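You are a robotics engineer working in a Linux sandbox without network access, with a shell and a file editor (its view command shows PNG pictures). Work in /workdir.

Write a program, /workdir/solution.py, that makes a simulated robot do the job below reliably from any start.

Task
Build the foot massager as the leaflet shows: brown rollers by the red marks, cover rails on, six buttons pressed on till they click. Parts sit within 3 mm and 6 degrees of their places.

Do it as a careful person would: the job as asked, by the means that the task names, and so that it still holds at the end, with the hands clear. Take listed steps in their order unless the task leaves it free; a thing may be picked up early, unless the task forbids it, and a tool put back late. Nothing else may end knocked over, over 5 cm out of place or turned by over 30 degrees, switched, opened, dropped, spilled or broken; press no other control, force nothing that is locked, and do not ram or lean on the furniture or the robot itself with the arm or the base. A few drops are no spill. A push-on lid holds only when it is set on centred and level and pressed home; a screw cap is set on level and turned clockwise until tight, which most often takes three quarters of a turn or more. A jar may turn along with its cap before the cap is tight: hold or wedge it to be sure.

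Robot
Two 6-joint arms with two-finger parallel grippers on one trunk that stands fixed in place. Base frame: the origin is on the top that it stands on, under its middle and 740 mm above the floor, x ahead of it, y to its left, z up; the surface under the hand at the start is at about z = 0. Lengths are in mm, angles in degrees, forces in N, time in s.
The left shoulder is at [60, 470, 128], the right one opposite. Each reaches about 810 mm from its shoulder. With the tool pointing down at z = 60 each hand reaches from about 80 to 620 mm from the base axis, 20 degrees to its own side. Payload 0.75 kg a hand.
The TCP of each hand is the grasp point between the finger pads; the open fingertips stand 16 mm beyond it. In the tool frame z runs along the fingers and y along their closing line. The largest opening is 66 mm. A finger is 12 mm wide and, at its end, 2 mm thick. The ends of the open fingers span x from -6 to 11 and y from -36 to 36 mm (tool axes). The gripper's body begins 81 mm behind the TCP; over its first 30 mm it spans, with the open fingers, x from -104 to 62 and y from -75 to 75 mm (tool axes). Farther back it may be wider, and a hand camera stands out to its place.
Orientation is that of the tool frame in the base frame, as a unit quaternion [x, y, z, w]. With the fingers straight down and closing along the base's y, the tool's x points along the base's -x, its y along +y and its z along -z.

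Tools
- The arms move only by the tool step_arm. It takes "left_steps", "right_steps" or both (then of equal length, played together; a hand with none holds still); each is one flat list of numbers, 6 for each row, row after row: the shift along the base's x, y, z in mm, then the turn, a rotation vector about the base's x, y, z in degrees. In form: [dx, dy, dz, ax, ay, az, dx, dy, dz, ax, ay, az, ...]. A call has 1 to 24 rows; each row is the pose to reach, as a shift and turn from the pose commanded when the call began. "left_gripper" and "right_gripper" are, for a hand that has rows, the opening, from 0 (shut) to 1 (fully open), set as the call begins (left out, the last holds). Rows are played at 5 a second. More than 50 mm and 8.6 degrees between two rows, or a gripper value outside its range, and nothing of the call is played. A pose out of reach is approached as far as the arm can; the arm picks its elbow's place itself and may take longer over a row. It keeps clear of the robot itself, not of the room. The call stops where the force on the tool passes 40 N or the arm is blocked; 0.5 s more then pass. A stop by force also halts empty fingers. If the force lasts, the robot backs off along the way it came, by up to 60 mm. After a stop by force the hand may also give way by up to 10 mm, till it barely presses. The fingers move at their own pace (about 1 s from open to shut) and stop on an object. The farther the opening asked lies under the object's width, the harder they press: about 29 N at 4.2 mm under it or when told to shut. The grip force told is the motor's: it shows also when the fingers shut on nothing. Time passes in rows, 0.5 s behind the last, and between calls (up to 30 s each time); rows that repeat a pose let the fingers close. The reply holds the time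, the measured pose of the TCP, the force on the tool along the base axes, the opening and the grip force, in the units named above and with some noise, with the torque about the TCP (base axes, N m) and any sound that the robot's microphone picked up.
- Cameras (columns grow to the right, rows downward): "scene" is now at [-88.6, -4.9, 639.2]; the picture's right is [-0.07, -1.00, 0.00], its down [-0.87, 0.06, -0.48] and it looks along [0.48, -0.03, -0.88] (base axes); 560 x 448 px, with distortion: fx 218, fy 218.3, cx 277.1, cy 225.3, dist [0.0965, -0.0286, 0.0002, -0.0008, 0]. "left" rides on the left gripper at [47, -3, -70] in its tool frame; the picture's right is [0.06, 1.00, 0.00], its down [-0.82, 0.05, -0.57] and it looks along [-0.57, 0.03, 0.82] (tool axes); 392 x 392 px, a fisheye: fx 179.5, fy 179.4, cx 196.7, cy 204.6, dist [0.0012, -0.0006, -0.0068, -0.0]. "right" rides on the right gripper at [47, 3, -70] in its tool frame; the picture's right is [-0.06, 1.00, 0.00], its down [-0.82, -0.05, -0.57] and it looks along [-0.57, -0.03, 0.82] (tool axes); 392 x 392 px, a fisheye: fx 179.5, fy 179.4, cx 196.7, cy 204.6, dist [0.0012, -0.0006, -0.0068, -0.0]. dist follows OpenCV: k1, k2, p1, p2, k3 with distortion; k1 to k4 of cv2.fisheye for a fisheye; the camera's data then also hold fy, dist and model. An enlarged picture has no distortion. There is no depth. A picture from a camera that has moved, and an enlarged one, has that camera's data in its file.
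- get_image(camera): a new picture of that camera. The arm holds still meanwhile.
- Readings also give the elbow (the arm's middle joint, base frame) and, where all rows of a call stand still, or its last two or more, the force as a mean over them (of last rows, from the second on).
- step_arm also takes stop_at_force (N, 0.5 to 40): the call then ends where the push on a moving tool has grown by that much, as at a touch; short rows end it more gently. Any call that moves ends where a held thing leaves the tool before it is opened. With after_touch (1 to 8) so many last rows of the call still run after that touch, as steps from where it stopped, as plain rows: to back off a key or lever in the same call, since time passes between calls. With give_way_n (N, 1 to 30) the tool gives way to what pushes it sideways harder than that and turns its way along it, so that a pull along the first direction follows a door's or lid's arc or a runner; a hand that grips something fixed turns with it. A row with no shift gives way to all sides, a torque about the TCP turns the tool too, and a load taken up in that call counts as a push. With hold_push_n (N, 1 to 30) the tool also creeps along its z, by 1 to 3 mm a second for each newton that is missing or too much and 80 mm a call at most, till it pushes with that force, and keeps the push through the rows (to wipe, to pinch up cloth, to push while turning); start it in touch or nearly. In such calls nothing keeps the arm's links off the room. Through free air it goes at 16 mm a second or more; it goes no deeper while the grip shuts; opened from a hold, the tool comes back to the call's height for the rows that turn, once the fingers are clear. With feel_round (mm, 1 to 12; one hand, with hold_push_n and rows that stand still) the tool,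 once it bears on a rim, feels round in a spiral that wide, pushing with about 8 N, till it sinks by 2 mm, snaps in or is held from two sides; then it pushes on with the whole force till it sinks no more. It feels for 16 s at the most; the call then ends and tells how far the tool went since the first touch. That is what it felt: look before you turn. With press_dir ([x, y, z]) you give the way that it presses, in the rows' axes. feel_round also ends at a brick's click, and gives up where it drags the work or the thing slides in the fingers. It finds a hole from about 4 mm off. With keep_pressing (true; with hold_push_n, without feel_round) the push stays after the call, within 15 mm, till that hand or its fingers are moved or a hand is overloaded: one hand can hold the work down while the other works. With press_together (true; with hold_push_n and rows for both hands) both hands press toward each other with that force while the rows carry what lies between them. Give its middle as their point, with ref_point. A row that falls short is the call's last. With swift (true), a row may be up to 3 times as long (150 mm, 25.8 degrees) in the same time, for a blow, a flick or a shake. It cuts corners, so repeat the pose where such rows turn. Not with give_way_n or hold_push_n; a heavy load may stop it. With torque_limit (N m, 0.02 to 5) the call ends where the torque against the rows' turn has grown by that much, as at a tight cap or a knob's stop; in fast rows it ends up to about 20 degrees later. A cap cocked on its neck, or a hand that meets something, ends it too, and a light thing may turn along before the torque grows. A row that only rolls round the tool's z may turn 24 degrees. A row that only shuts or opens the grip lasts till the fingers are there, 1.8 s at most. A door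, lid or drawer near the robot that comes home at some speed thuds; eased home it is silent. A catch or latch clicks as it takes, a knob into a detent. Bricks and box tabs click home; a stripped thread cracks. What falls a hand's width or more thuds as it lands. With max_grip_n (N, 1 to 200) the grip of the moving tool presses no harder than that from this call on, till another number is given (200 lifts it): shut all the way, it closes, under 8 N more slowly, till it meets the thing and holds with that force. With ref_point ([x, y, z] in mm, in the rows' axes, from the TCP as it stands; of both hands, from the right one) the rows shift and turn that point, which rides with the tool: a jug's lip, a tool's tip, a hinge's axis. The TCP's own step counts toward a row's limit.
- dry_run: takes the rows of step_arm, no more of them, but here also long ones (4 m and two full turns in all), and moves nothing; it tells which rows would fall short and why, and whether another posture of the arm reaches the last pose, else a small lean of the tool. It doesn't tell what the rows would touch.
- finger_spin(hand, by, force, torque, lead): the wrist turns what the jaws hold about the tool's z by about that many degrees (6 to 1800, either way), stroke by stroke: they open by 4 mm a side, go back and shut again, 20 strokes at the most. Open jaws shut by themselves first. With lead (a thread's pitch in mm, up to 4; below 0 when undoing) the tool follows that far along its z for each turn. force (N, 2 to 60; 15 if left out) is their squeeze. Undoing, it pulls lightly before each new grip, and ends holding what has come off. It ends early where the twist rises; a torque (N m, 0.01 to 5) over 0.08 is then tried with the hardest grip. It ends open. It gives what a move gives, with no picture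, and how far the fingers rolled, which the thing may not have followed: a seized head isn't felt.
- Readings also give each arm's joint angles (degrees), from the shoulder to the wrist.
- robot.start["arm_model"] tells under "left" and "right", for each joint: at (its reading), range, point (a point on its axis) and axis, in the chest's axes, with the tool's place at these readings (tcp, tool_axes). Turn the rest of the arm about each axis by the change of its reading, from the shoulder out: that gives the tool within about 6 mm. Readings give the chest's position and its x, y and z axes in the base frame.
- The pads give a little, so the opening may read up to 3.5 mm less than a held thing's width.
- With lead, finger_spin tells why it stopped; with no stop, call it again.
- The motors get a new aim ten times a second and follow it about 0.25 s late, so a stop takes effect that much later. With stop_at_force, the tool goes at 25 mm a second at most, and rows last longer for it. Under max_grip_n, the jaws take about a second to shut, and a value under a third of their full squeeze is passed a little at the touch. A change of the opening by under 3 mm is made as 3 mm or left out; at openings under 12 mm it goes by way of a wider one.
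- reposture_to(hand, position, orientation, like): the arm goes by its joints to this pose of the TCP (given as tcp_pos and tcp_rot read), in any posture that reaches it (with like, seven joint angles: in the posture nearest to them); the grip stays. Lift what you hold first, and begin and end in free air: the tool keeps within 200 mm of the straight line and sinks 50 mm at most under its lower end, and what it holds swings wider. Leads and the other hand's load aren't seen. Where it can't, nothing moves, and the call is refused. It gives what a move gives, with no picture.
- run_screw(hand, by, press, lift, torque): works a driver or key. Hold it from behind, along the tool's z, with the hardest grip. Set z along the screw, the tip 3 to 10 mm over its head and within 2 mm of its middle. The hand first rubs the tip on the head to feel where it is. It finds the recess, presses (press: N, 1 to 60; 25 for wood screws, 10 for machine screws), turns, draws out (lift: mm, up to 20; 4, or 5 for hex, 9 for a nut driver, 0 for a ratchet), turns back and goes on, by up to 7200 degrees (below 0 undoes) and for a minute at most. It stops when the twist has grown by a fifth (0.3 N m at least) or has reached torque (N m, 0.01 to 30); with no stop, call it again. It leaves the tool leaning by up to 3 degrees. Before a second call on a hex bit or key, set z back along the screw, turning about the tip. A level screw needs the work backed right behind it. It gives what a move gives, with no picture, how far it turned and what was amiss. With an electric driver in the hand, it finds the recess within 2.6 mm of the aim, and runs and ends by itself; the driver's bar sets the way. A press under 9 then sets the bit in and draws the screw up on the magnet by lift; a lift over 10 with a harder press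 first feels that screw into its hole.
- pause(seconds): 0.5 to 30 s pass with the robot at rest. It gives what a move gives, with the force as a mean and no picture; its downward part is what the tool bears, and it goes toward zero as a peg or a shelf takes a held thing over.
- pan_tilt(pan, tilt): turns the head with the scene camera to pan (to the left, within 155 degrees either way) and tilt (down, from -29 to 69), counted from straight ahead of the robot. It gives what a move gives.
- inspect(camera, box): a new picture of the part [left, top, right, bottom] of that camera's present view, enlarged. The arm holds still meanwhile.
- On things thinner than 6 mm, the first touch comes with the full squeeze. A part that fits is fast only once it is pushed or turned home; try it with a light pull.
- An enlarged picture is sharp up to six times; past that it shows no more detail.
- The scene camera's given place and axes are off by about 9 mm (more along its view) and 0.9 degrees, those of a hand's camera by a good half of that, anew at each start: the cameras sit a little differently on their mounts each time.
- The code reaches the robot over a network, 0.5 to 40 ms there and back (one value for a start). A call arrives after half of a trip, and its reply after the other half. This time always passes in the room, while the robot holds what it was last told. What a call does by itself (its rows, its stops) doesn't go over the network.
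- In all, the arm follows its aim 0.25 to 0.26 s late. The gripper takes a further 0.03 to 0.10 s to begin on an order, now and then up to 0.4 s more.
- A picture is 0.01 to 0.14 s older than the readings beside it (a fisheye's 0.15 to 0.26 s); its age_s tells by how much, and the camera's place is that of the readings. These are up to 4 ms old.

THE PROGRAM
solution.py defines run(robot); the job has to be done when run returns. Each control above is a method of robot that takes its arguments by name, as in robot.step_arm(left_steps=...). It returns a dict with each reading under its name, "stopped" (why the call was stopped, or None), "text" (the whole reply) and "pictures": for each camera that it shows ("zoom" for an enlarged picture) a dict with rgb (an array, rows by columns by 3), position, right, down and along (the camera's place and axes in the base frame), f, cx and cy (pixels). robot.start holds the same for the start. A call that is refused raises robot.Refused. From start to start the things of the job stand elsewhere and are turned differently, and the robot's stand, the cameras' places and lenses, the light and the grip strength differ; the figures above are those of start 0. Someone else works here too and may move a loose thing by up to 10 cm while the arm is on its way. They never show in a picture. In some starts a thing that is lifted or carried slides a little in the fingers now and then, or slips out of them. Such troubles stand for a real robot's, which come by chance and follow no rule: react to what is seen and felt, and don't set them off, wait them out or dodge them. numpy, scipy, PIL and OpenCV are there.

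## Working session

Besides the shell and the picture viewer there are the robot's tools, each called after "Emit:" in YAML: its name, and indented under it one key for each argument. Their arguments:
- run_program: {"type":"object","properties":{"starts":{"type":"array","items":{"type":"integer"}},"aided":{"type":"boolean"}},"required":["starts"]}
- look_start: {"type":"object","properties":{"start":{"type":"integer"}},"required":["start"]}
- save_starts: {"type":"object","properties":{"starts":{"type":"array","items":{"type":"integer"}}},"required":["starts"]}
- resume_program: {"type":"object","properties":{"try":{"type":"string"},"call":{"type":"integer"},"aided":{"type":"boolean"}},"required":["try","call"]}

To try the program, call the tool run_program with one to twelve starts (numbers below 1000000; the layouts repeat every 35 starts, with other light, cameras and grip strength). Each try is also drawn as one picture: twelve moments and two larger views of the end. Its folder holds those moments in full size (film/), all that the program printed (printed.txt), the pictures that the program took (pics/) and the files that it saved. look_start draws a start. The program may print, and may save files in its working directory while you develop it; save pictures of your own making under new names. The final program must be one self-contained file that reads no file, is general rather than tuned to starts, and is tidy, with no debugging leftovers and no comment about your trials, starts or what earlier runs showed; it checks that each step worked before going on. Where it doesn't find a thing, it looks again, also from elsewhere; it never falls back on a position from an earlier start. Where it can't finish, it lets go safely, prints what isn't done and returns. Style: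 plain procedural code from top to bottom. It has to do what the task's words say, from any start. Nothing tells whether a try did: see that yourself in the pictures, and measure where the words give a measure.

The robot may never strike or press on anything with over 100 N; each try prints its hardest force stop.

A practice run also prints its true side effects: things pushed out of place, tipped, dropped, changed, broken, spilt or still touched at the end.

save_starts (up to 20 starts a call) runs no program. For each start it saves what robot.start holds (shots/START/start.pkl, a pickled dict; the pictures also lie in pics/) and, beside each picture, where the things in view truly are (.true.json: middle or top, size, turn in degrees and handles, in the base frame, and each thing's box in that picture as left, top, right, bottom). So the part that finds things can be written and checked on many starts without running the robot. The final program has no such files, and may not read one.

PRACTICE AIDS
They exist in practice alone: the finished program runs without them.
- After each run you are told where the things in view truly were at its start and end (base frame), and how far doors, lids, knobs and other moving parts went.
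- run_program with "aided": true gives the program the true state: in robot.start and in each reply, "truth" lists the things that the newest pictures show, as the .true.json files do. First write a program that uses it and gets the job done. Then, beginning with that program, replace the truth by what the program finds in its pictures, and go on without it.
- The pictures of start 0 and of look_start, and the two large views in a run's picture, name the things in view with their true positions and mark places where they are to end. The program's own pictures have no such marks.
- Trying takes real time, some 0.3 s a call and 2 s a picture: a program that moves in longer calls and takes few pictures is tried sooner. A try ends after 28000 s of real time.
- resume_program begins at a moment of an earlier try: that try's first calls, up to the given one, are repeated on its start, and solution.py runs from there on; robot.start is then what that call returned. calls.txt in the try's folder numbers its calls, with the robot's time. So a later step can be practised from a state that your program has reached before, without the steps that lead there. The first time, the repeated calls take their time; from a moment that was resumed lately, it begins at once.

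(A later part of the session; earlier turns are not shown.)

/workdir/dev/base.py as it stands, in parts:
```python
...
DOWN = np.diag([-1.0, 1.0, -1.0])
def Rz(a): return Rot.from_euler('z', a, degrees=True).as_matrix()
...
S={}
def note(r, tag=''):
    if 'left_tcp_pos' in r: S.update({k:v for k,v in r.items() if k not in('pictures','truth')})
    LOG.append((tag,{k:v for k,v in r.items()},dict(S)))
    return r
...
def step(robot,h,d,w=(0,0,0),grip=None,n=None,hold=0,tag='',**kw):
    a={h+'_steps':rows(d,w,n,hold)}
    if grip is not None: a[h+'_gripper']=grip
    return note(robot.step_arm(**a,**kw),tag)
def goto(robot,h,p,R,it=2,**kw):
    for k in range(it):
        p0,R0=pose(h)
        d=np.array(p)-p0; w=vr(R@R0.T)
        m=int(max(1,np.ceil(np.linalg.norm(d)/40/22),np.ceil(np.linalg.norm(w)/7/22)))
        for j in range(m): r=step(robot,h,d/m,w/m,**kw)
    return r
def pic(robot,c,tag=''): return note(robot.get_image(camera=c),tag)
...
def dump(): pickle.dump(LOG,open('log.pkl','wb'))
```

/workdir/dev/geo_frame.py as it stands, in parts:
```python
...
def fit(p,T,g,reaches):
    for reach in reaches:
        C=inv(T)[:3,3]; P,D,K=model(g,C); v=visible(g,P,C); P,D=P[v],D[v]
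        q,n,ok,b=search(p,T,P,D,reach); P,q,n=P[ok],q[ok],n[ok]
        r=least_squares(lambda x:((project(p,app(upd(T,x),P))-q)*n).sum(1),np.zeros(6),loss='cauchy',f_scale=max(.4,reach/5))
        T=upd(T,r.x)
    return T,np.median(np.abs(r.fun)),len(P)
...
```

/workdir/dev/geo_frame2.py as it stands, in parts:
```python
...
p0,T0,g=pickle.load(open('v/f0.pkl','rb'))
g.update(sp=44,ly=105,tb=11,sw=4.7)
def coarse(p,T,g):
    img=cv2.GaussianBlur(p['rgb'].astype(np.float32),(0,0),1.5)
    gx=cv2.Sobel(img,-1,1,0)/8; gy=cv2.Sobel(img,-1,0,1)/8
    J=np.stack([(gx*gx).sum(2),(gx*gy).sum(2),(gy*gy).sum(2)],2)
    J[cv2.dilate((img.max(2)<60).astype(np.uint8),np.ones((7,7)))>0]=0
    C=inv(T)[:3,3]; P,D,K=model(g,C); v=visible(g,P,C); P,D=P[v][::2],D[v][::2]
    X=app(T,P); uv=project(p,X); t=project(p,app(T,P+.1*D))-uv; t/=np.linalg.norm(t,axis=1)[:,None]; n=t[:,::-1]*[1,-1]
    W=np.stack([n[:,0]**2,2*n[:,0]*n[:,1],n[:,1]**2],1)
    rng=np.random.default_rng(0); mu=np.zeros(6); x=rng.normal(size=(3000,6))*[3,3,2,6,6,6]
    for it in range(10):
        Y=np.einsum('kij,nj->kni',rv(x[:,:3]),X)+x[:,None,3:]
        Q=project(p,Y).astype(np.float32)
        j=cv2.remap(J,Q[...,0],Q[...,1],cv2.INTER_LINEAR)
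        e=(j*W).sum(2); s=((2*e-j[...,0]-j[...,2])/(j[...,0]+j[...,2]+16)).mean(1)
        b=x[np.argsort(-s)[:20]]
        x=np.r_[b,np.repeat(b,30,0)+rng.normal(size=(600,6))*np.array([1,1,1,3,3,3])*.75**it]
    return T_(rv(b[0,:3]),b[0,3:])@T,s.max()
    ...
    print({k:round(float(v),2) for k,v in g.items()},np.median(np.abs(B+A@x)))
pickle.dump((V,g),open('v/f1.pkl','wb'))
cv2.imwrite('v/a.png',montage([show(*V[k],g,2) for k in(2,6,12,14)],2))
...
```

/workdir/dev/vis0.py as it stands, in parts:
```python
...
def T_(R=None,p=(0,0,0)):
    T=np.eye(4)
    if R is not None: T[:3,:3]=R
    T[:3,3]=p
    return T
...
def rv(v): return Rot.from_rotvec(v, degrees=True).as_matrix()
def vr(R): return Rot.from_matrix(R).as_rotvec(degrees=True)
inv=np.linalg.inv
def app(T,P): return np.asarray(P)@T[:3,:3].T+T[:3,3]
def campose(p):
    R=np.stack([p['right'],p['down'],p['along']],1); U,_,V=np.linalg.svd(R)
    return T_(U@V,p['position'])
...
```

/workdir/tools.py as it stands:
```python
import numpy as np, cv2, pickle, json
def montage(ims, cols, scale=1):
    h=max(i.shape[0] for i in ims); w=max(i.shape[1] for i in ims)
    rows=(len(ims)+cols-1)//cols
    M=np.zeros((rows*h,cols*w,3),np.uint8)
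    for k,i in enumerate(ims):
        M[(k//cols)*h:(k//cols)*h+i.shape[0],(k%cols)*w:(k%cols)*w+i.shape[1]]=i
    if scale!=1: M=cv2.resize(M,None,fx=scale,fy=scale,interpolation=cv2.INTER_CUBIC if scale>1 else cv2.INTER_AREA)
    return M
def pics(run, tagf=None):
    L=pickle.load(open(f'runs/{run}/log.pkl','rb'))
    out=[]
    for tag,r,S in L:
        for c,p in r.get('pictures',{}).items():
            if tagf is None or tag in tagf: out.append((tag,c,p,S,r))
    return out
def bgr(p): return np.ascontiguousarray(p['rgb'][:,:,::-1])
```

View /workdir/v/a.png

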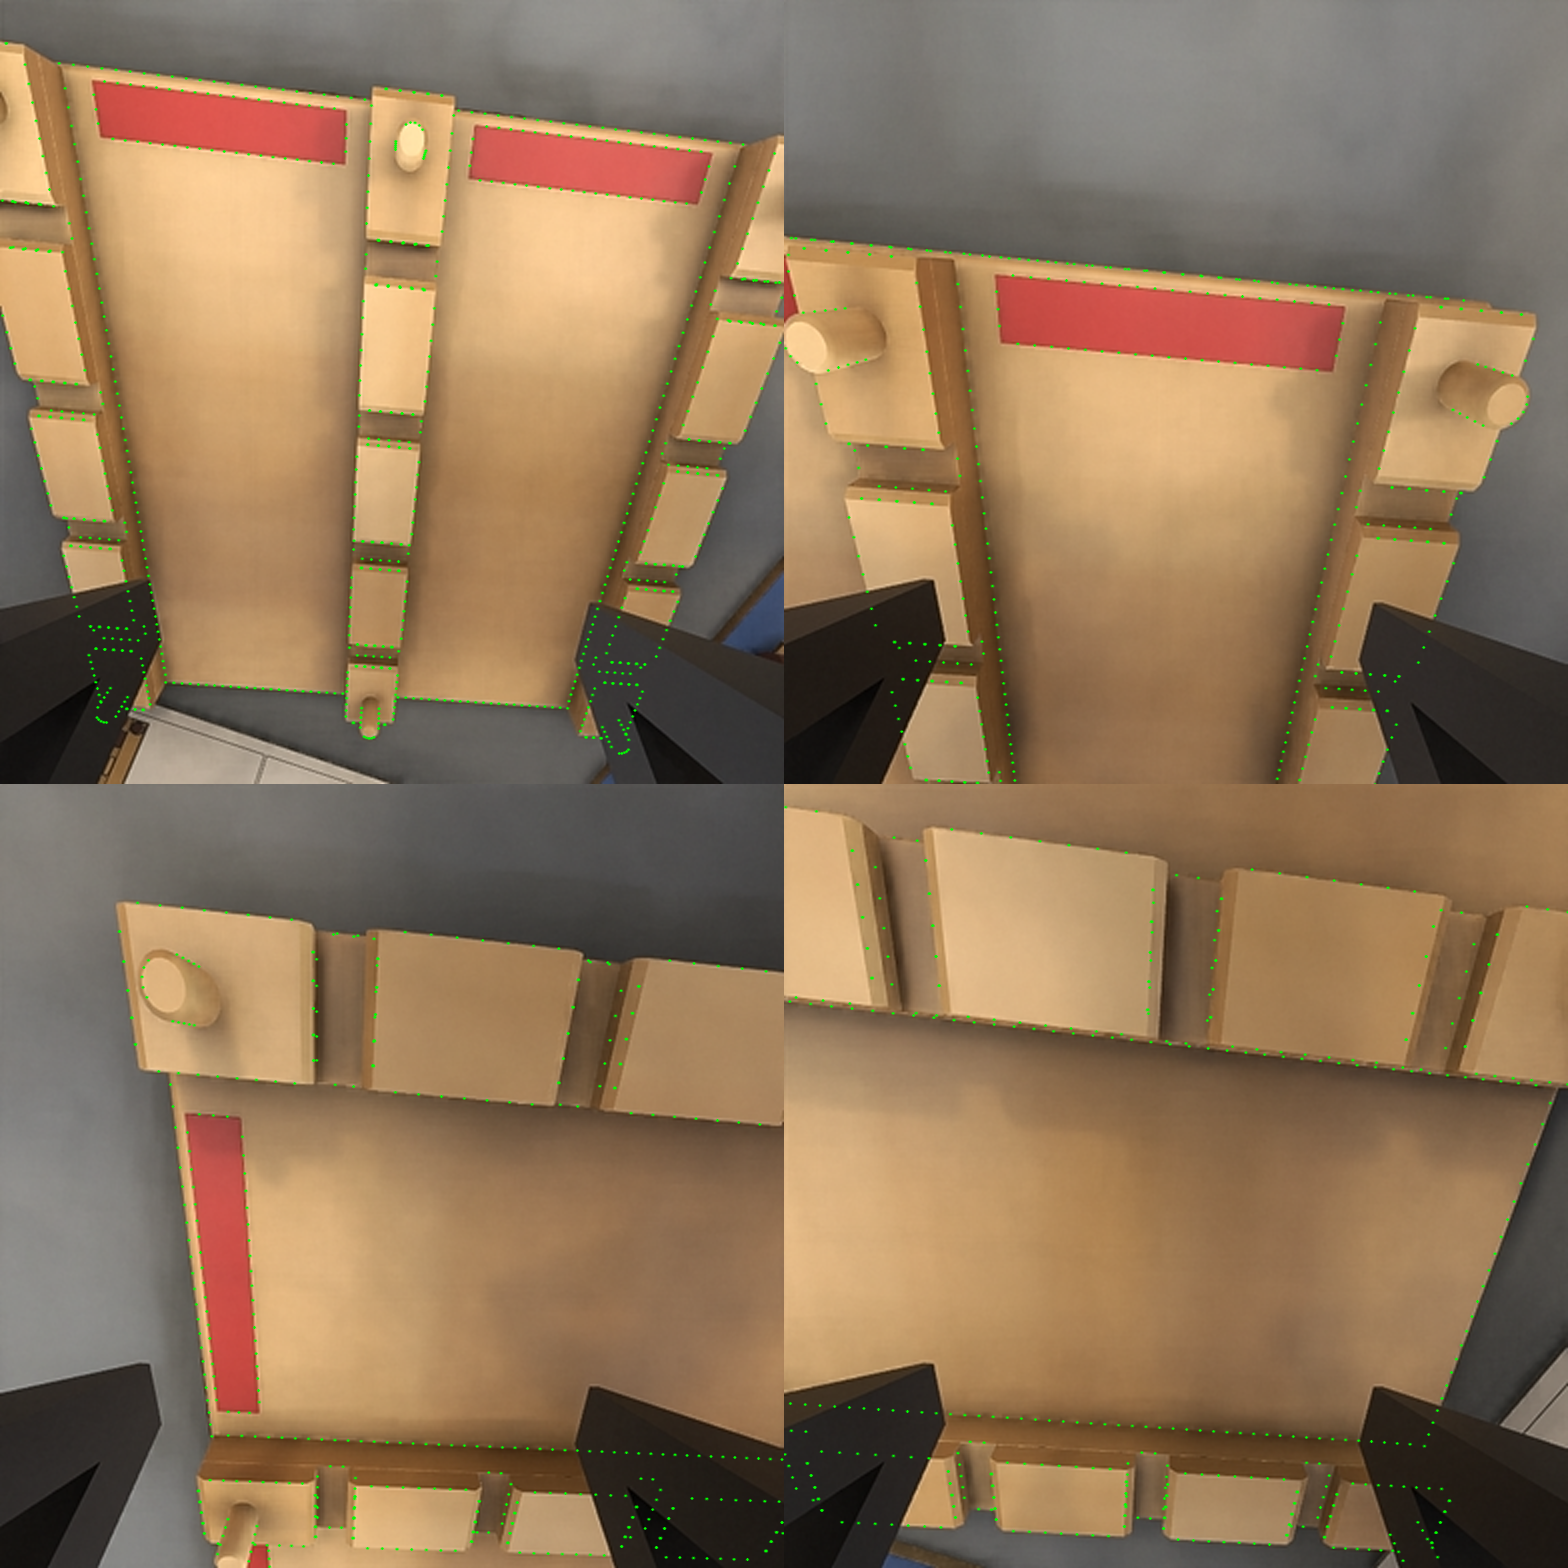

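```bash
cd /workdir; cat > dev/e2.py <<'E'
def run(robot):
    note(robot.start)
    F=np.array([329,29,0.]); RF=Rz(-70)
    h='left'
    goto(robot,h,F+RF@np.r_[-56,-23,90],Rz(-70)@DOWN,it=1)
    pic(robot,h,'s')
    for ax in range(6):
        for s,n in((1,6),(-1,12),(1,6)):
            for k in range(n):
                x=np.eye(6)[ax]*s*(1.5 if ax<3 else 0.4)
                step(robot,h,x[:3],x[3:],tag=('step',x))
                pic(robot,h,'s')
    for k in range(3):
        note(robot.pause(seconds=2),('step',np.zeros(6))); pic(robot,h,'s')
    print(S['text'])
    dump()
E
cat dev/base.py dev/e2.py > solution.py
```

```text
(no output)
```

Emit:
run_program:
  starts: [0]

```text
start 0: the program ran to its end; ended at 117 s after 296 calls; force stops 0; side effects: none; picture: runs/006_start0/film.png
truly, at the start (base frame, mm): roller frame middle [329.0, 29.0, 29.0], turned -70.0 degrees; smooth foot roller middle [335.0, 267.0, 23.0], turned -89.0 degrees; ribbed foot roller middle [174.0, 251.0, 23.0], turned -140.0 degrees; knobbed foot roller middle [401.0, 269.0, 23.0], turned -89.0 degrees; ribbed foot roller middle [269.0, 266.0, 23.0], turned -89.0 degrees; smooth foot roller middle [273.0, -200.0, 23.0], turned -90.0 degrees; ribbed foot roller middle [423.0, -211.0, 23.0], turned -179.0 degrees; knobbed foot roller middle [103.0, -248.0, 16.0], turned 50.0 degrees; ribbed foot roller middle [339.0, -200.0, 23.0], turned -90.0 degrees; cover rail middle [300.0, 348.0, 14.0], turned -89.0 degrees; cover rail middle [298.0, 399.0, 14.0], turned -89.0 degrees; cover rail middle [305.0, -281.0, 14.0], turned -90.0 degrees; wooden button middle [53.0, -329.0, 9.0], turned 169.0 degrees; wooden button middle [230.0, -333.0, 17.0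], turned -90.0 degrees; wooden button middle [280.0, -333.0, 17.0], turned -90.0 degrees; wooden button middle [330.0, -333.0, 17.0], turned -90.0 degrees
truly, at the end (base frame, mm): roller frame middle [329.0, 29.0, 29.0], turned -70.0 degrees; smooth foot roller middle [335.0, 267.0, 23.0], turned -89.0 degrees; ribbed foot roller middle [174.0, 251.0, 23.0], turned -140.0 degrees; knobbed foot roller middle [401.0, 269.0, 23.0], turned -89.0 degrees; ribbed foot roller middle [269.0, 266.0, 23.0], turned -89.0 degrees; smooth foot roller middle [273.0, -200.0, 23.0], turned -90.0 degrees; ribbed foot roller middle [423.0, -211.0, 23.0], turned -179.0 degrees; knobbed foot roller middle [103.0, -248.0, 16.0], turned 50.0 degrees; ribbed foot roller middle [339.0, -200.0, 23.0], turned -90.0 degrees; cover rail middle [300.0, 348.0, 14.0], turned -89.0 degrees; cover rail middle [298.0, 399.0, 14.0], turned -89.0 degrees; cover rail middle [305.0, -281.0, 14.0], turned -90.0 degrees; wooden button middle [53.0, -329.0, 9.0], turned 169.0 degrees; wooden button middle [230.0, -333.0, 17.0], turned -90.0 degrees; wooden button middle [280.0, -333.0, 17.0], turned -90.0 degrees; wooden button middle [330.0, -333.0, 17.0], turned -90.0 degrees
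time_s: 116.7
left_tcp_pos: [286.5, 76.7, 90.8]
left_tcp_rot: [0.577, 0.817, -0.006, -0.012]
left_wrist_force: [0.7, -1.3, -0.4]
left_mean force: [0.99, -1.85, -0.32]
left_ft_torque: [-0.07, -0.06, 0.0]
left_opening: 66.0
left_finger_force: 0.0
left_joint angles: [59.5, 22.8, 0.0, 84.8, 1.3, 73.4, -11.4]
left_elbow: [147.0, 321.8, 380.7]
right_tcp_pos: [322.6, -265.5, 260.5]
right_tcp_rot: [-0.001, 1.0, -0.006, -0.007]
right_wrist_force: [-0.8, -0.7, 0.3]
right_mean force: [0.0, -0.05, 0.09]
right_ft_torque: [-0.03, -0.02, -0.02]
right_opening: 66.0
right_finger_force: 0.0
right_joint angles: [37.9, -4.1, 0.0, 88.6, 0.0, 96.6, 37.7]
right_elbow: [90.1, -446.9, 432.1]
chest position: [-0.0, 0.1, 128.0]
chest axes: [[1.0, 0.0, 0.0], [0.0, 1.0, 0.0], [0.0, 0.0, 1.0]]
head pan, tilt: [-3.9, 61.1]
```

```bash
cd /workdir; cat > dev/an2.py <<'E'
from geo_frame import *
import glob
V,g=pickle.load(open('v/f1.pkl','rb'))
src=open('dev/geo_frame2.py').read(); exec(src[src.index('def coarse'):src.index('V=[[p0')])
F=T_(Rz(-70),(329,29,0))
L=pickle.load(open(sorted(glob.glob('runs/*/log.pkl'))[-1],'rb'))
h='left'; E=None; cmd=np.zeros(6); out=[]
for tag,r,S in L:
    if isinstance(tag,tuple): cmd=cmd+tag[1]
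    if tag=='s':
        p=r['pictures'][h]; Tr=T_(Rot.from_quat(S[h+'_tcp_rot']).as_matrix(),S[h+'_tcp_pos']); Cr=campose(p)
        if E is None:
            T,s=coarse(p,inv(Cr)@F,g); M=inv(Tr)@Cr
        else: T=inv(E@Cr)@F
        T,e,n=fit(p,T,g,[4,2,2]); E=F@inv(T)@inv(Cr)
        Tt=F@inv(T)@inv(M); Tr=Cr@inv(M)
        if not out: T0,R0=Tt,Tr
        out.append(np.r_[cmd,Tr[:3,3]-R0[:3,3],vr(Tr[:3,:3]@R0[:3,:3].T),Tt[:3,3]-T0[:3,3],vr(Tt[:3,:3]@T0[:3,:3].T),S[h+'_wrist_force']])
out=np.array(out); np.save('v/steps.npy',out)
import matplotlib; matplotlib.use('Agg'); import matplotlib.pyplot as plt
fig,ax=plt.subplots(7,1,figsize=(16,14))
for i in range(6):
    for j,n in enumerate(['cmd','read','true']): ax[i].plot(out[:,6*j+i],'.-',label=n)
    ax[i].grid()
ax[6].plot(out[:,18:]); ax[0].legend(); plt.tight_layout(); plt.savefig('v/a.png')
E
python3 dev/an2.py
```

```text
Traceback (most recent call last):
  File "/workdir/dev/an2.py", line 20, in <module>
    import matplotlib; matplotlib.use('Agg'); import matplotlib.pyplot as plt
    ^^^^^^^^^^^^^^^^^
ModuleNotFoundError: No module named 'matplotlib'
```

```bash
cd /workdir; cat >> tools.py <<'E'
def plot(panels, name='v/a.png', W=1500, H=200):
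    cols=[(200,80,0),(0,140,255),(0,160,0),(0,0,220),(160,0,160),(90,90,90)]
    ims=[]
    for title,curves in panels:
        im=np.full((H,W,3),255,np.uint8); lo=min(np.nanmin(c) for c in curves); hi=max(np.nanmax(c) for c in curves)+1e-6
        st=10**np.floor(np.log10((hi-lo)/2.5)); st*=[m for m in(1,2,5,10) if (hi-lo)/(st*m)<9][0]
        Y=lambda v:int(H-8-(v-lo)/(hi-lo)*(H-16))
        for v in np.arange(np.ceil(lo/st)*st,hi,st):
            cv2.line(im,(40,Y(v)),(W,Y(v)),(220,220,220)); cv2.putText(im,'%g'%round(v,4),(0,Y(v)+4),0,.4,(0,0,0))
        for c,col in zip(curves,cols):
            pts=[(int(45+i*(W-50)/max(1,len(c)-1)),Y(v)) for i,v in enumerate(c) if np.isfinite(v)]
            cv2.polylines(im,[np.array(pts)],False,col,1,cv2.LINE_AA)
            for q in pts: cv2.circle(im,q,2,col,-1)
        cv2.putText(im,title,(50,14),0,.5,(0,0,0)); cv2.line(im,(0,H-1),(W,H-1),(0,0,0)); ims.append(im)
    cv2.imwrite(name,np.concatenate(ims))
E
python3 -c "
from tools import *
o=np.load('v/steps.npy')
plot([('xyzXYZ'[i]+' blue cmd, orange read, green true',[o[:,6*j+i] for j in range(3)]) for i in range(6)]+[('force',list(o[:,18:].T))])"
```

```text
(no output)
```

View /workdir/v/a.png

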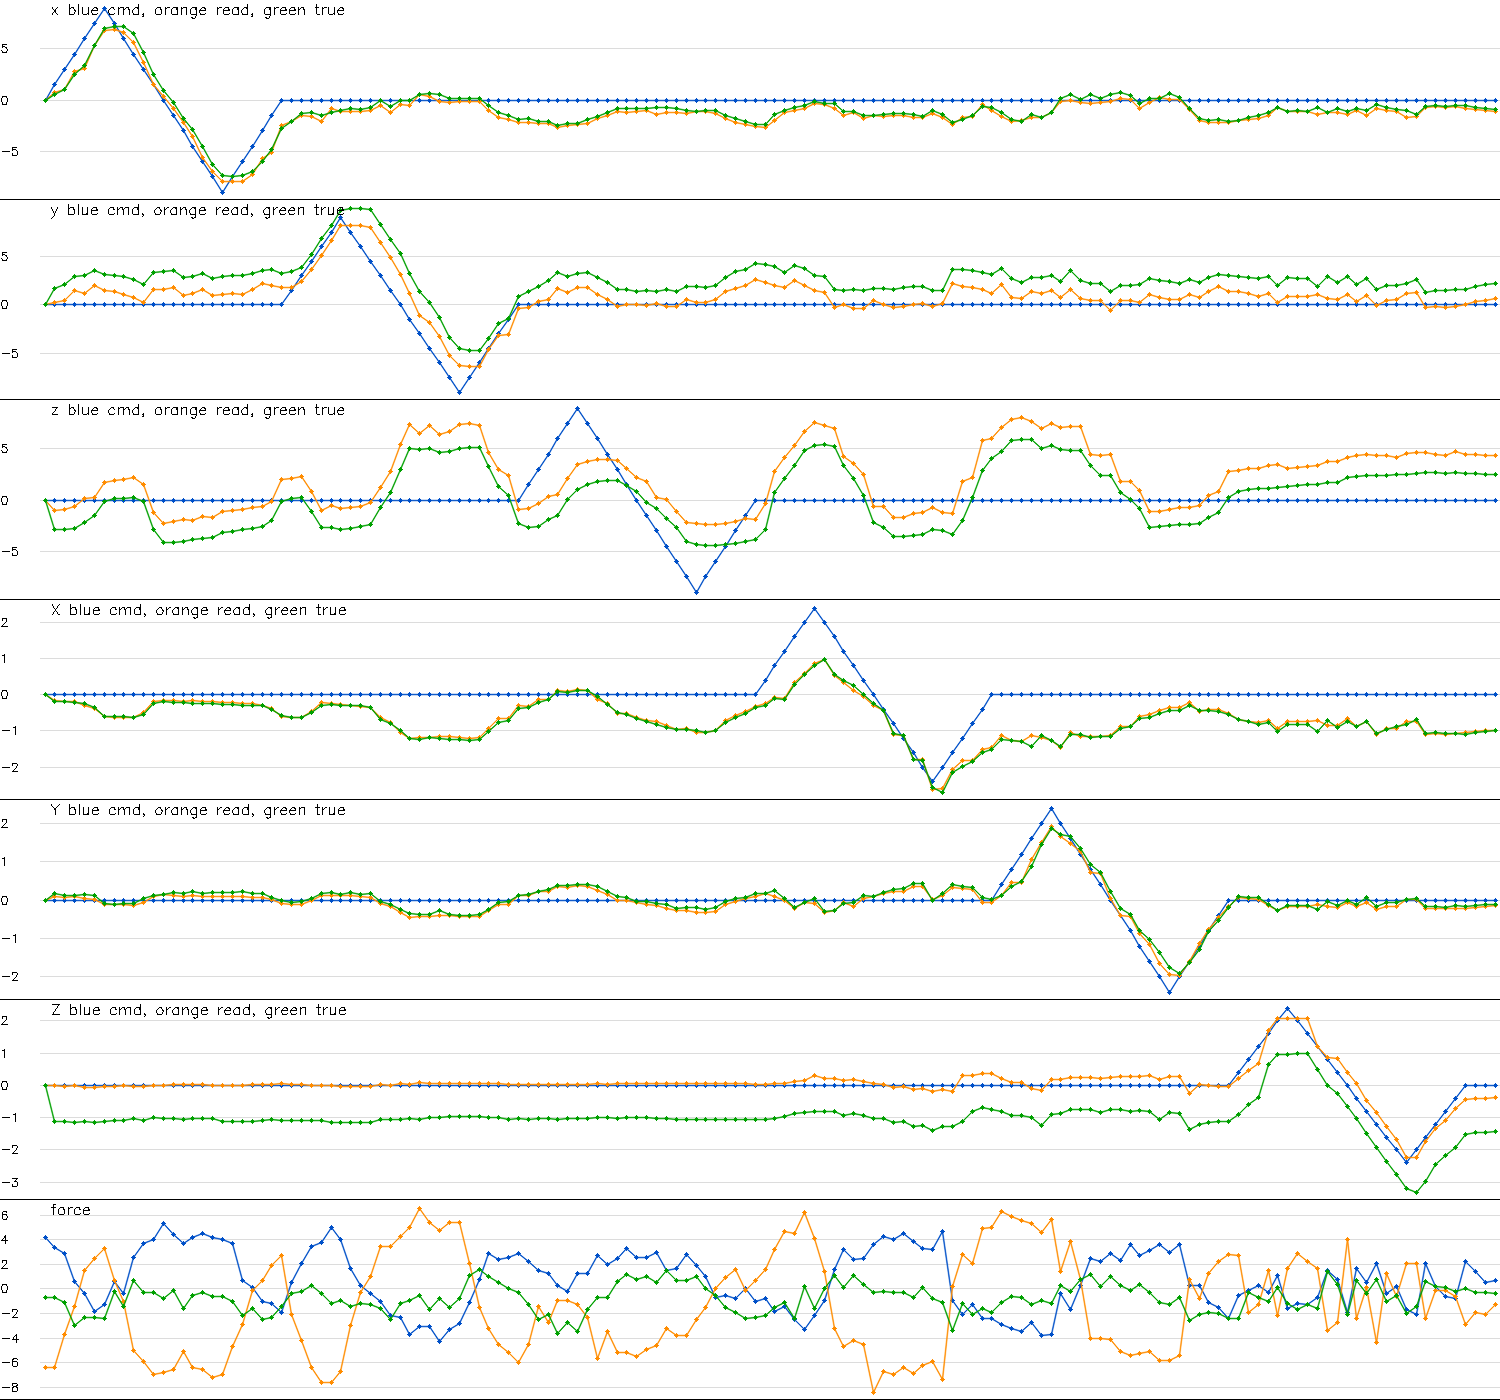

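```bash
cd /workdir; cat > dev/kin0.py <<'E'
from vis0 import *
USE=[0,1,3,4,5,6]
def chain(start,h):
    m=start['arm_model'][h]; c=np.array(start['chest position'])
    ax=np.array(m['axis'])[USE]; ax/=np.linalg.norm(ax,axis=1)[:,None]
    U,_,V=np.linalg.svd(np.array(m['tool_axes']).T)
    return dict(at=np.array(m['at'])[USE],pt=np.array(m['point'])[USE]+c,ax=ax,tool=T_(U@V,np.array(m['tcp'])+c))
def fk(A,q):
    T=np.eye(4); W=[];P=[]
    for a,p,d in zip(A['ax'],A['pt'],q-A['at']):
        W.append(T[:3,:3]@a); P.append(app(T,p)); R=rv(a*d); T=T@T_(R,p-R@p)
    T=T@A['tool']; W=np.array(W)
    return T,np.r_[np.cross(W,T[:3,3]-np.array(P)).T*np.pi/180,W.T]
def diff(T1,T0): return np.r_[T1[:3,3]-T0[:3,3],vr(T1[:3,:3]@T0[:3,:3].T)]
def ik(A,T,q):
    for i in range(20):
        T0,J=fk(A,q); d=np.linalg.solve(J,diff(T,T0)); q=q+d*min(1,10/np.abs(d).max())
        if np.abs(d).max()<1e-5: break
    return q
def rd(S,h): return T_(Rot.from_quat(S[h+'_tcp_rot']).as_matrix(),S[h+'_tcp_pos'])
E
cat > dev/an2b.py <<'E'
import sys; sys.path.insert(0,'.')
from tools import *
from kin0 import *
L=pickle.load(open('runs/006_start0/log.pkl','rb')); st=L[0][1]; h='left'; A=chain(st,h)
F=np.array([329,29,0.]); RF=Rz(-70)
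Tc=T_(Rz(-70)@np.diag([-1.,1,-1]),F+RF@np.r_[-56,-23,90]); out=[]; M=None
for tag,r,S in L:
    if isinstance(tag,tuple): Tc=T_(rv(tag[1][3:])@Tc[:3,:3],Tc[:3,3]+tag[1][:3])
    if tag=='s':
        qj=np.array(S[h+'_joint angles'])[USE]; Cr=campose(r['pictures'][h])
        if M is None: M=inv(rd(S,h))@Cr
        q=ik(A,Cr@inv(M),qj); qc=ik(A,Tc,qj); T,J=fk(A,q)
        tau=J[:3].T@np.array(S[h+'_wrist_force'])*180/np.pi/1000+J[3:].T@np.array(S[h+'_ft_torque'])
        out.append(np.r_[qc,q,qj,tau])
o=np.array(out)
print('ik - joint reading',(o[:,6:12]-o[:,12:18]).mean(0).round(2),(o[:,6:12]-o[:,12:18]).std(0).round(3))
for j in range(6):
    c=np.polyfit(o[:,j]-o[:,6+j],o[:,18+j],1); print(j,'Nm/deg',c.round(3),'Nm/rad',c[0]*57.3,'res',np.std(o[:,18+j]-np.polyval(c,o[:,j]-o[:,6+j])))
plot([('J%d blue cmd, orange read, green lag'%j,[o[:,j]-o[0,j],o[:,6+j]-o[0,j],o[:,j]-o[:,6+j]]) for j in range(6)],H=230)
E
python3 dev/an2b.py
```

```text
ik - joint reading [ 0.05  0.07 -0.08 -0.07 -0.    0.06] [0.027 0.035 0.045 0.029 0.038 0.031]
0 Nm/deg [-0.372  0.191] Nm/rad -21.342504511663968 res 0.2092117652160892
1 Nm/deg [0.059 0.294] Nm/rad 3.4075854573874143 res 0.5082382063283917
2 Nm/deg [-3.387  0.141] Nm/rad -194.08240666593252 res 0.8193645348384292
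3 Nm/deg [-0.171 -0.227] Nm/rad -9.771644499583655 res 0.09638849229432364
4 Nm/deg [1.928 1.868] Nm/rad 110.49474554215652 res 0.6953706575127764
5 Nm/deg [-0.005 -0.002] Nm/rad -0.3017293393785473 res 0.021833199956590277
```

View /workdir/v/a.png

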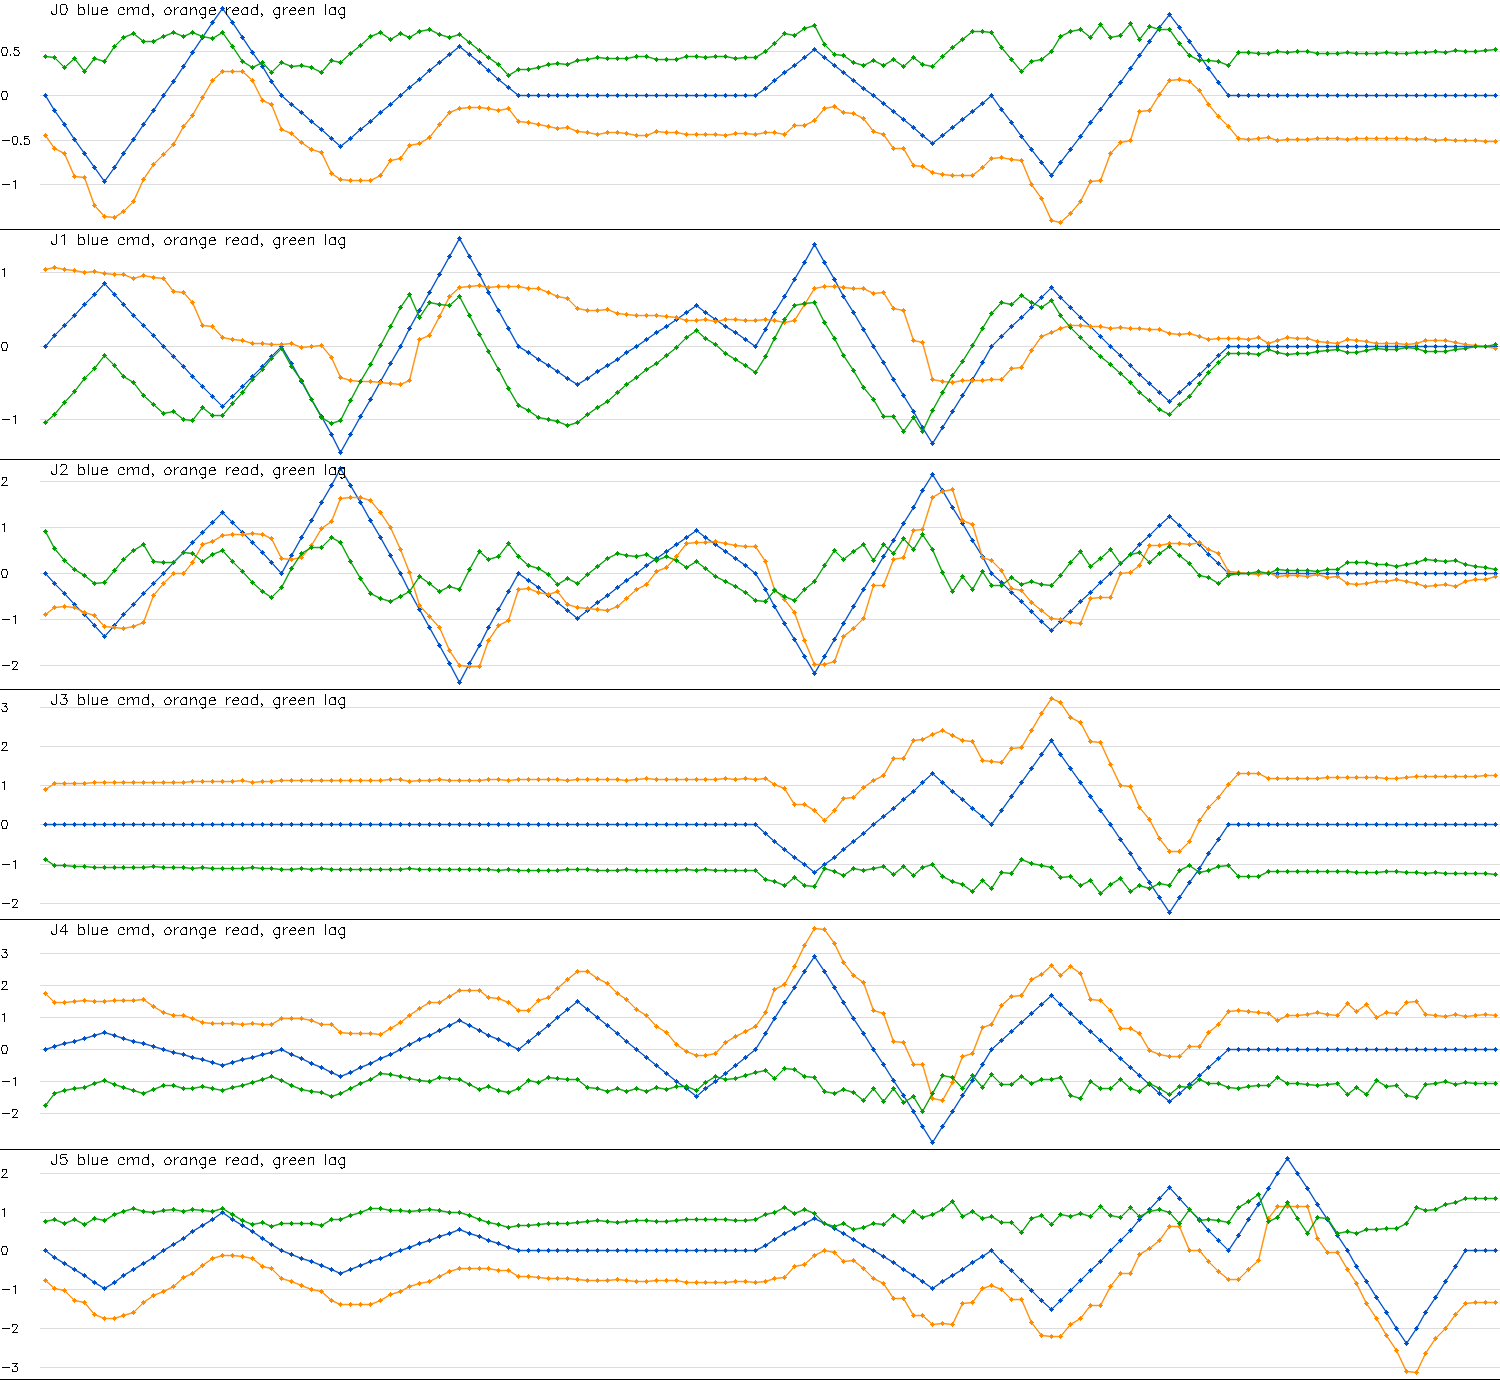

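```bash
cd /workdir; cat > dev/e3.py <<'E'
def run(robot):
    note(robot.start)
    h='left'
    goto(robot,h,[288,74,90],Rz(-70)@DOWN,it=1)
    def s(x,**kw):
        x=np.array(x,float); step(robot,h,x[:3],x[3:],tag=('step',x),**kw)
    for k in range(10): s(np.zeros(6))
    for n,hold in((1,0),(1,3),(5,2),(12,2)):
        for sg in(1,-1):
            for k in range(8): s([0,0,0,0,0,sg*.4],n=n,hold=hold)
    for n,hold in((1,0),(1,3),(5,2),(12,2)):
        for sg in(1,-1):
            for k in range(12): s([0,0,sg*2,0,0,0],n=n,hold=hold)
    dump()
E
cat dev/base.py dev/e3.py > solution.py
cat > dev/an3.py <<'E'
import sys,glob; sys.path.insert(0,'.')
from tools import *
from kin0 import *
L=pickle.load(open(sorted(glob.glob('runs/*/log.pkl'))[-1],'rb')); st=L[0][1]; h='left'; A=chain(st,h)
Tc=T_(Rz(-70)@np.diag([-1.,1,-1]),[288,74,90]); out=[]
for tag,r,S in L:
    if isinstance(tag,tuple):
        Tc=T_(rv(tag[1][3:])@Tc[:3,:3],Tc[:3,3]+tag[1][:3])
        qj=np.array(S[h+'_joint angles'])[USE]
        q=ik(A,rd(S,h),qj); qc=ik(A,Tc,qj)
        out.append(np.r_[qc,q,qj,diff(rd(S,h),Tc)])
o=np.array(out)
plot([('J%d lag (blue by ik, orange by reading)'%j,[o[:,j]-o[:,6+j],o[:,j]-o[:,12+j]]) for j in range(6)]+[('xyz err',list(o[:,18:21].T))],H=190)
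E
```

```text
(no output)
```

Emit:
run_program:
  starts: [0]
  aided: true

```text
start 0: the program ran to its end; ended at 301 s after 171 calls; force stops 0; side effects: none; picture: runs/007_start0/film.png
truly, at the start (base frame, mm): roller frame middle [329.0, 29.0, 29.0], turned -70.0 degrees; smooth foot roller middle [335.0, 267.0, 23.0], turned -89.0 degrees; ribbed foot roller middle [174.0, 251.0, 23.0], turned -140.0 degrees; knobbed foot roller middle [401.0, 269.0, 23.0], turned -89.0 degrees; ribbed foot roller middle [269.0, 266.0, 23.0], turned -89.0 degrees; smooth foot roller middle [273.0, -200.0, 23.0], turned -90.0 degrees; ribbed foot roller middle [423.0, -211.0, 23.0], turned -179.0 degrees; knobbed foot roller middle [103.0, -248.0, 16.0], turned 50.0 degrees; ribbed foot roller middle [339.0, -200.0, 23.0], turned -90.0 degrees; cover rail middle [300.0, 348.0, 14.0], turned -89.0 degrees; cover rail middle [298.0, 399.0, 14.0], turned -89.0 degrees; cover rail middle [305.0, -281.0, 14.0], turned -90.0 degrees; wooden button middle [53.0, -329.0, 9.0], turned 169.0 degrees; wooden button middle [230.0, -333.0, 17.0], turned -90.0 degrees; wooden button middle [280.0, -333.0, 17.0], turned -90.0 degrees; wooden button middle [330.0, -333.0, 17.0], turned -90.0 degrees
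truly, at the end (base frame, mm): roller frame middle [329.0, 29.0, 29.0], turned -70.0 degrees; smooth foot roller middle [335.0, 267.0, 23.0], turned -89.0 degrees; ribbed foot roller middle [174.0, 251.0, 23.0], turned -140.0 degrees; knobbed foot roller middle [401.0, 269.0, 23.0], turned -89.0 degrees; ribbed foot roller middle [269.0, 266.0, 23.0], turned -89.0 degrees; smooth foot roller middle [273.0, -200.0, 23.0], turned -90.0 degrees; ribbed foot roller middle [423.0, -211.0, 23.0], turned -179.0 degrees; knobbed foot roller middle [103.0, -248.0, 16.0], turned 50.0 degrees; ribbed foot roller middle [339.0, -200.0, 23.0], turned -90.0 degrees; cover rail middle [300.0, 348.0, 14.0], turned -89.0 degrees; cover rail middle [298.0, 399.0, 14.0], turned -89.0 degrees; cover rail middle [305.0, -281.0, 14.0], turned -90.0 degrees; wooden button middle [53.0, -329.0, 9.0], turned 169.0 degrees; wooden button middle [230.0, -333.0, 17.0], turned -90.0 degrees; wooden button middle [280.0, -333.0, 17.0], turned -90.0 degrees; wooden button middle [330.0, -333.0, 17.0], turned -90.0 degrees
```

```bash
cd /workdir; python3 dev/an3.py
```

```text
(no output)
```

View /workdir/v/a.png

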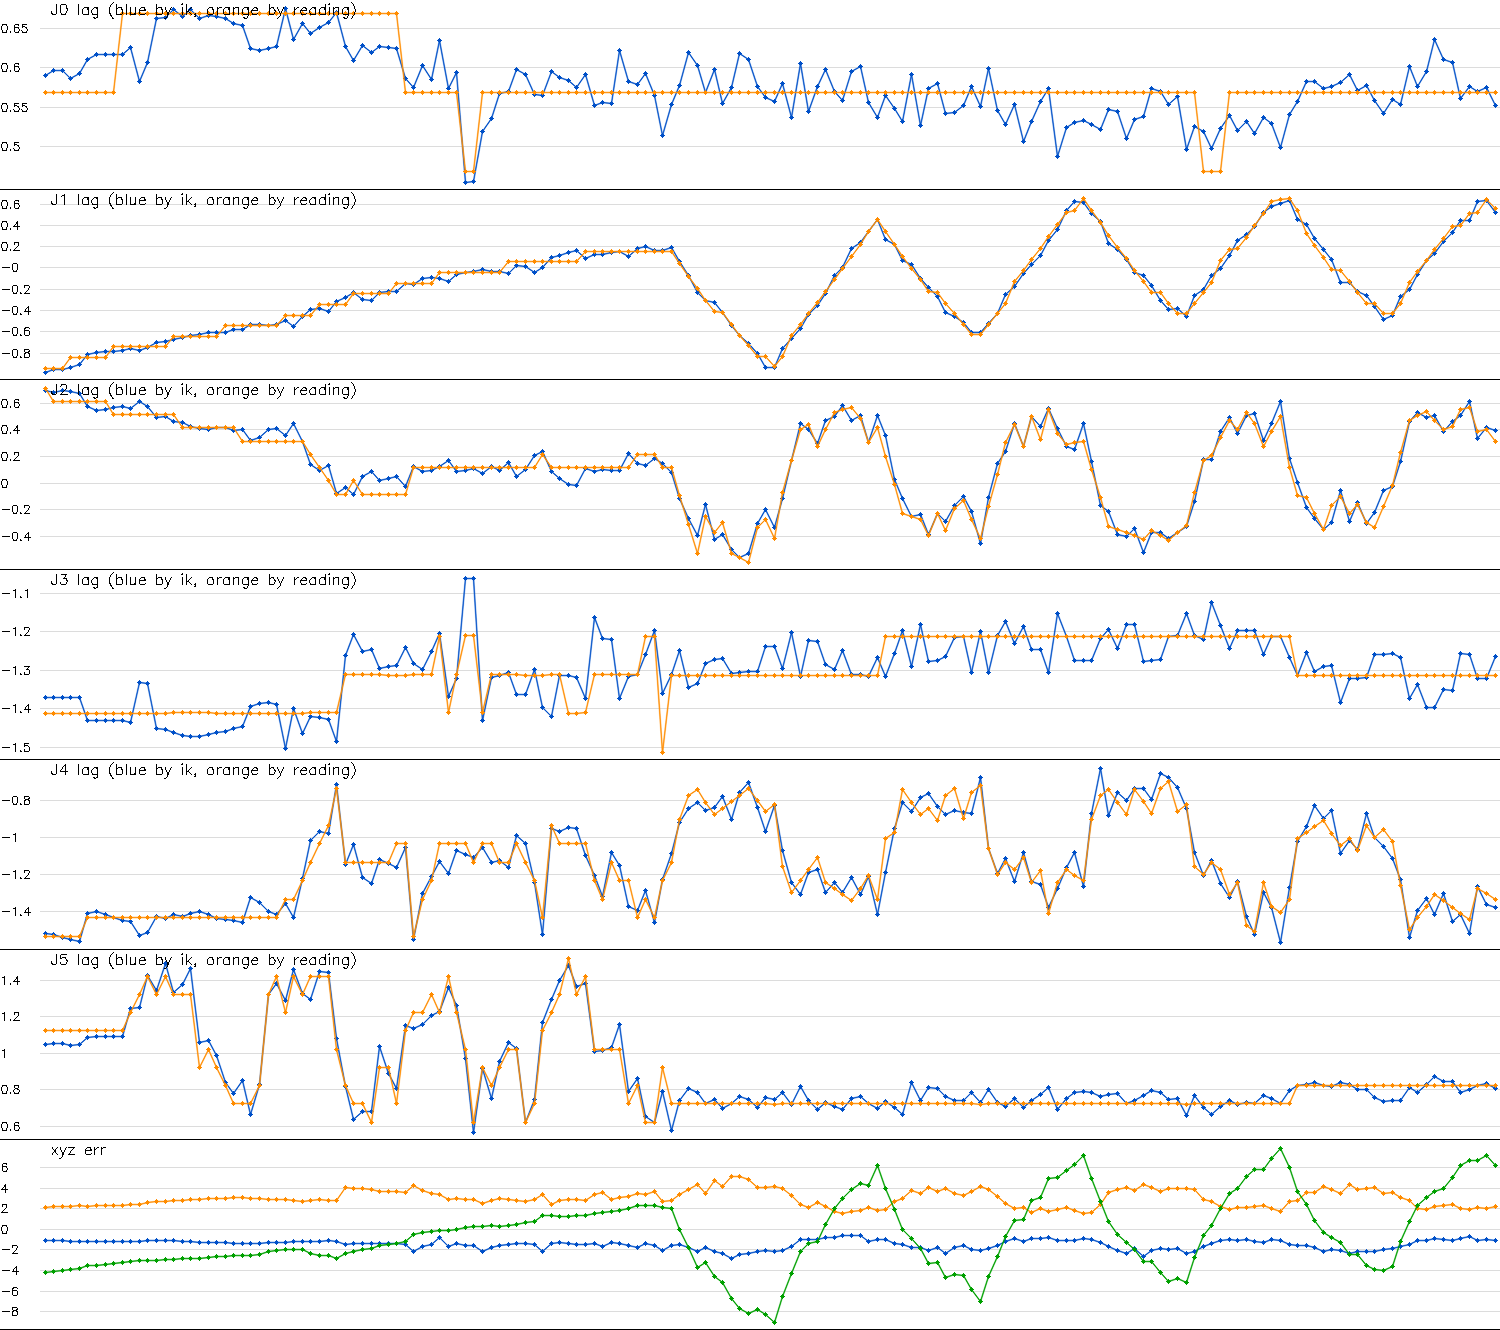

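```bash
cd /workdir; cat > dev/e3.py <<'E'
def run(robot):
    note(robot.start)
    h='left'
    goto(robot,h,[288,74,90],Rz(-70)@DOWN,it=1)
    def s(x,**kw):
        x=np.array(x,float); step(robot,h,x[:3],x[3:],tag=('step',x),**kw)
    for k in range(5): s(np.zeros(6))
    for a in (0.002,0.05,0.4,3):
        for k in range(14): s([0,0,0,0,0,a*(-1)**k],hold=1)
    for k in range(30): s([0,0,0,0,0,.1],hold=1)
    for k in range(30): s([0,0,0,0,0,-.1],hold=1)
    for k in range(20): s([0,0,0,0,0,2],hold=1)
    print(robot.dry_run(left_steps=[0,0,0,0,0,0,400,0,0,0,0,0])['text'])
    print(robot.dry_run(left_steps=[0,0,5,0,0,0]))
    dump()
E
cat dev/base.py dev/e3.py > solution.py
```

```text
(no output)
```

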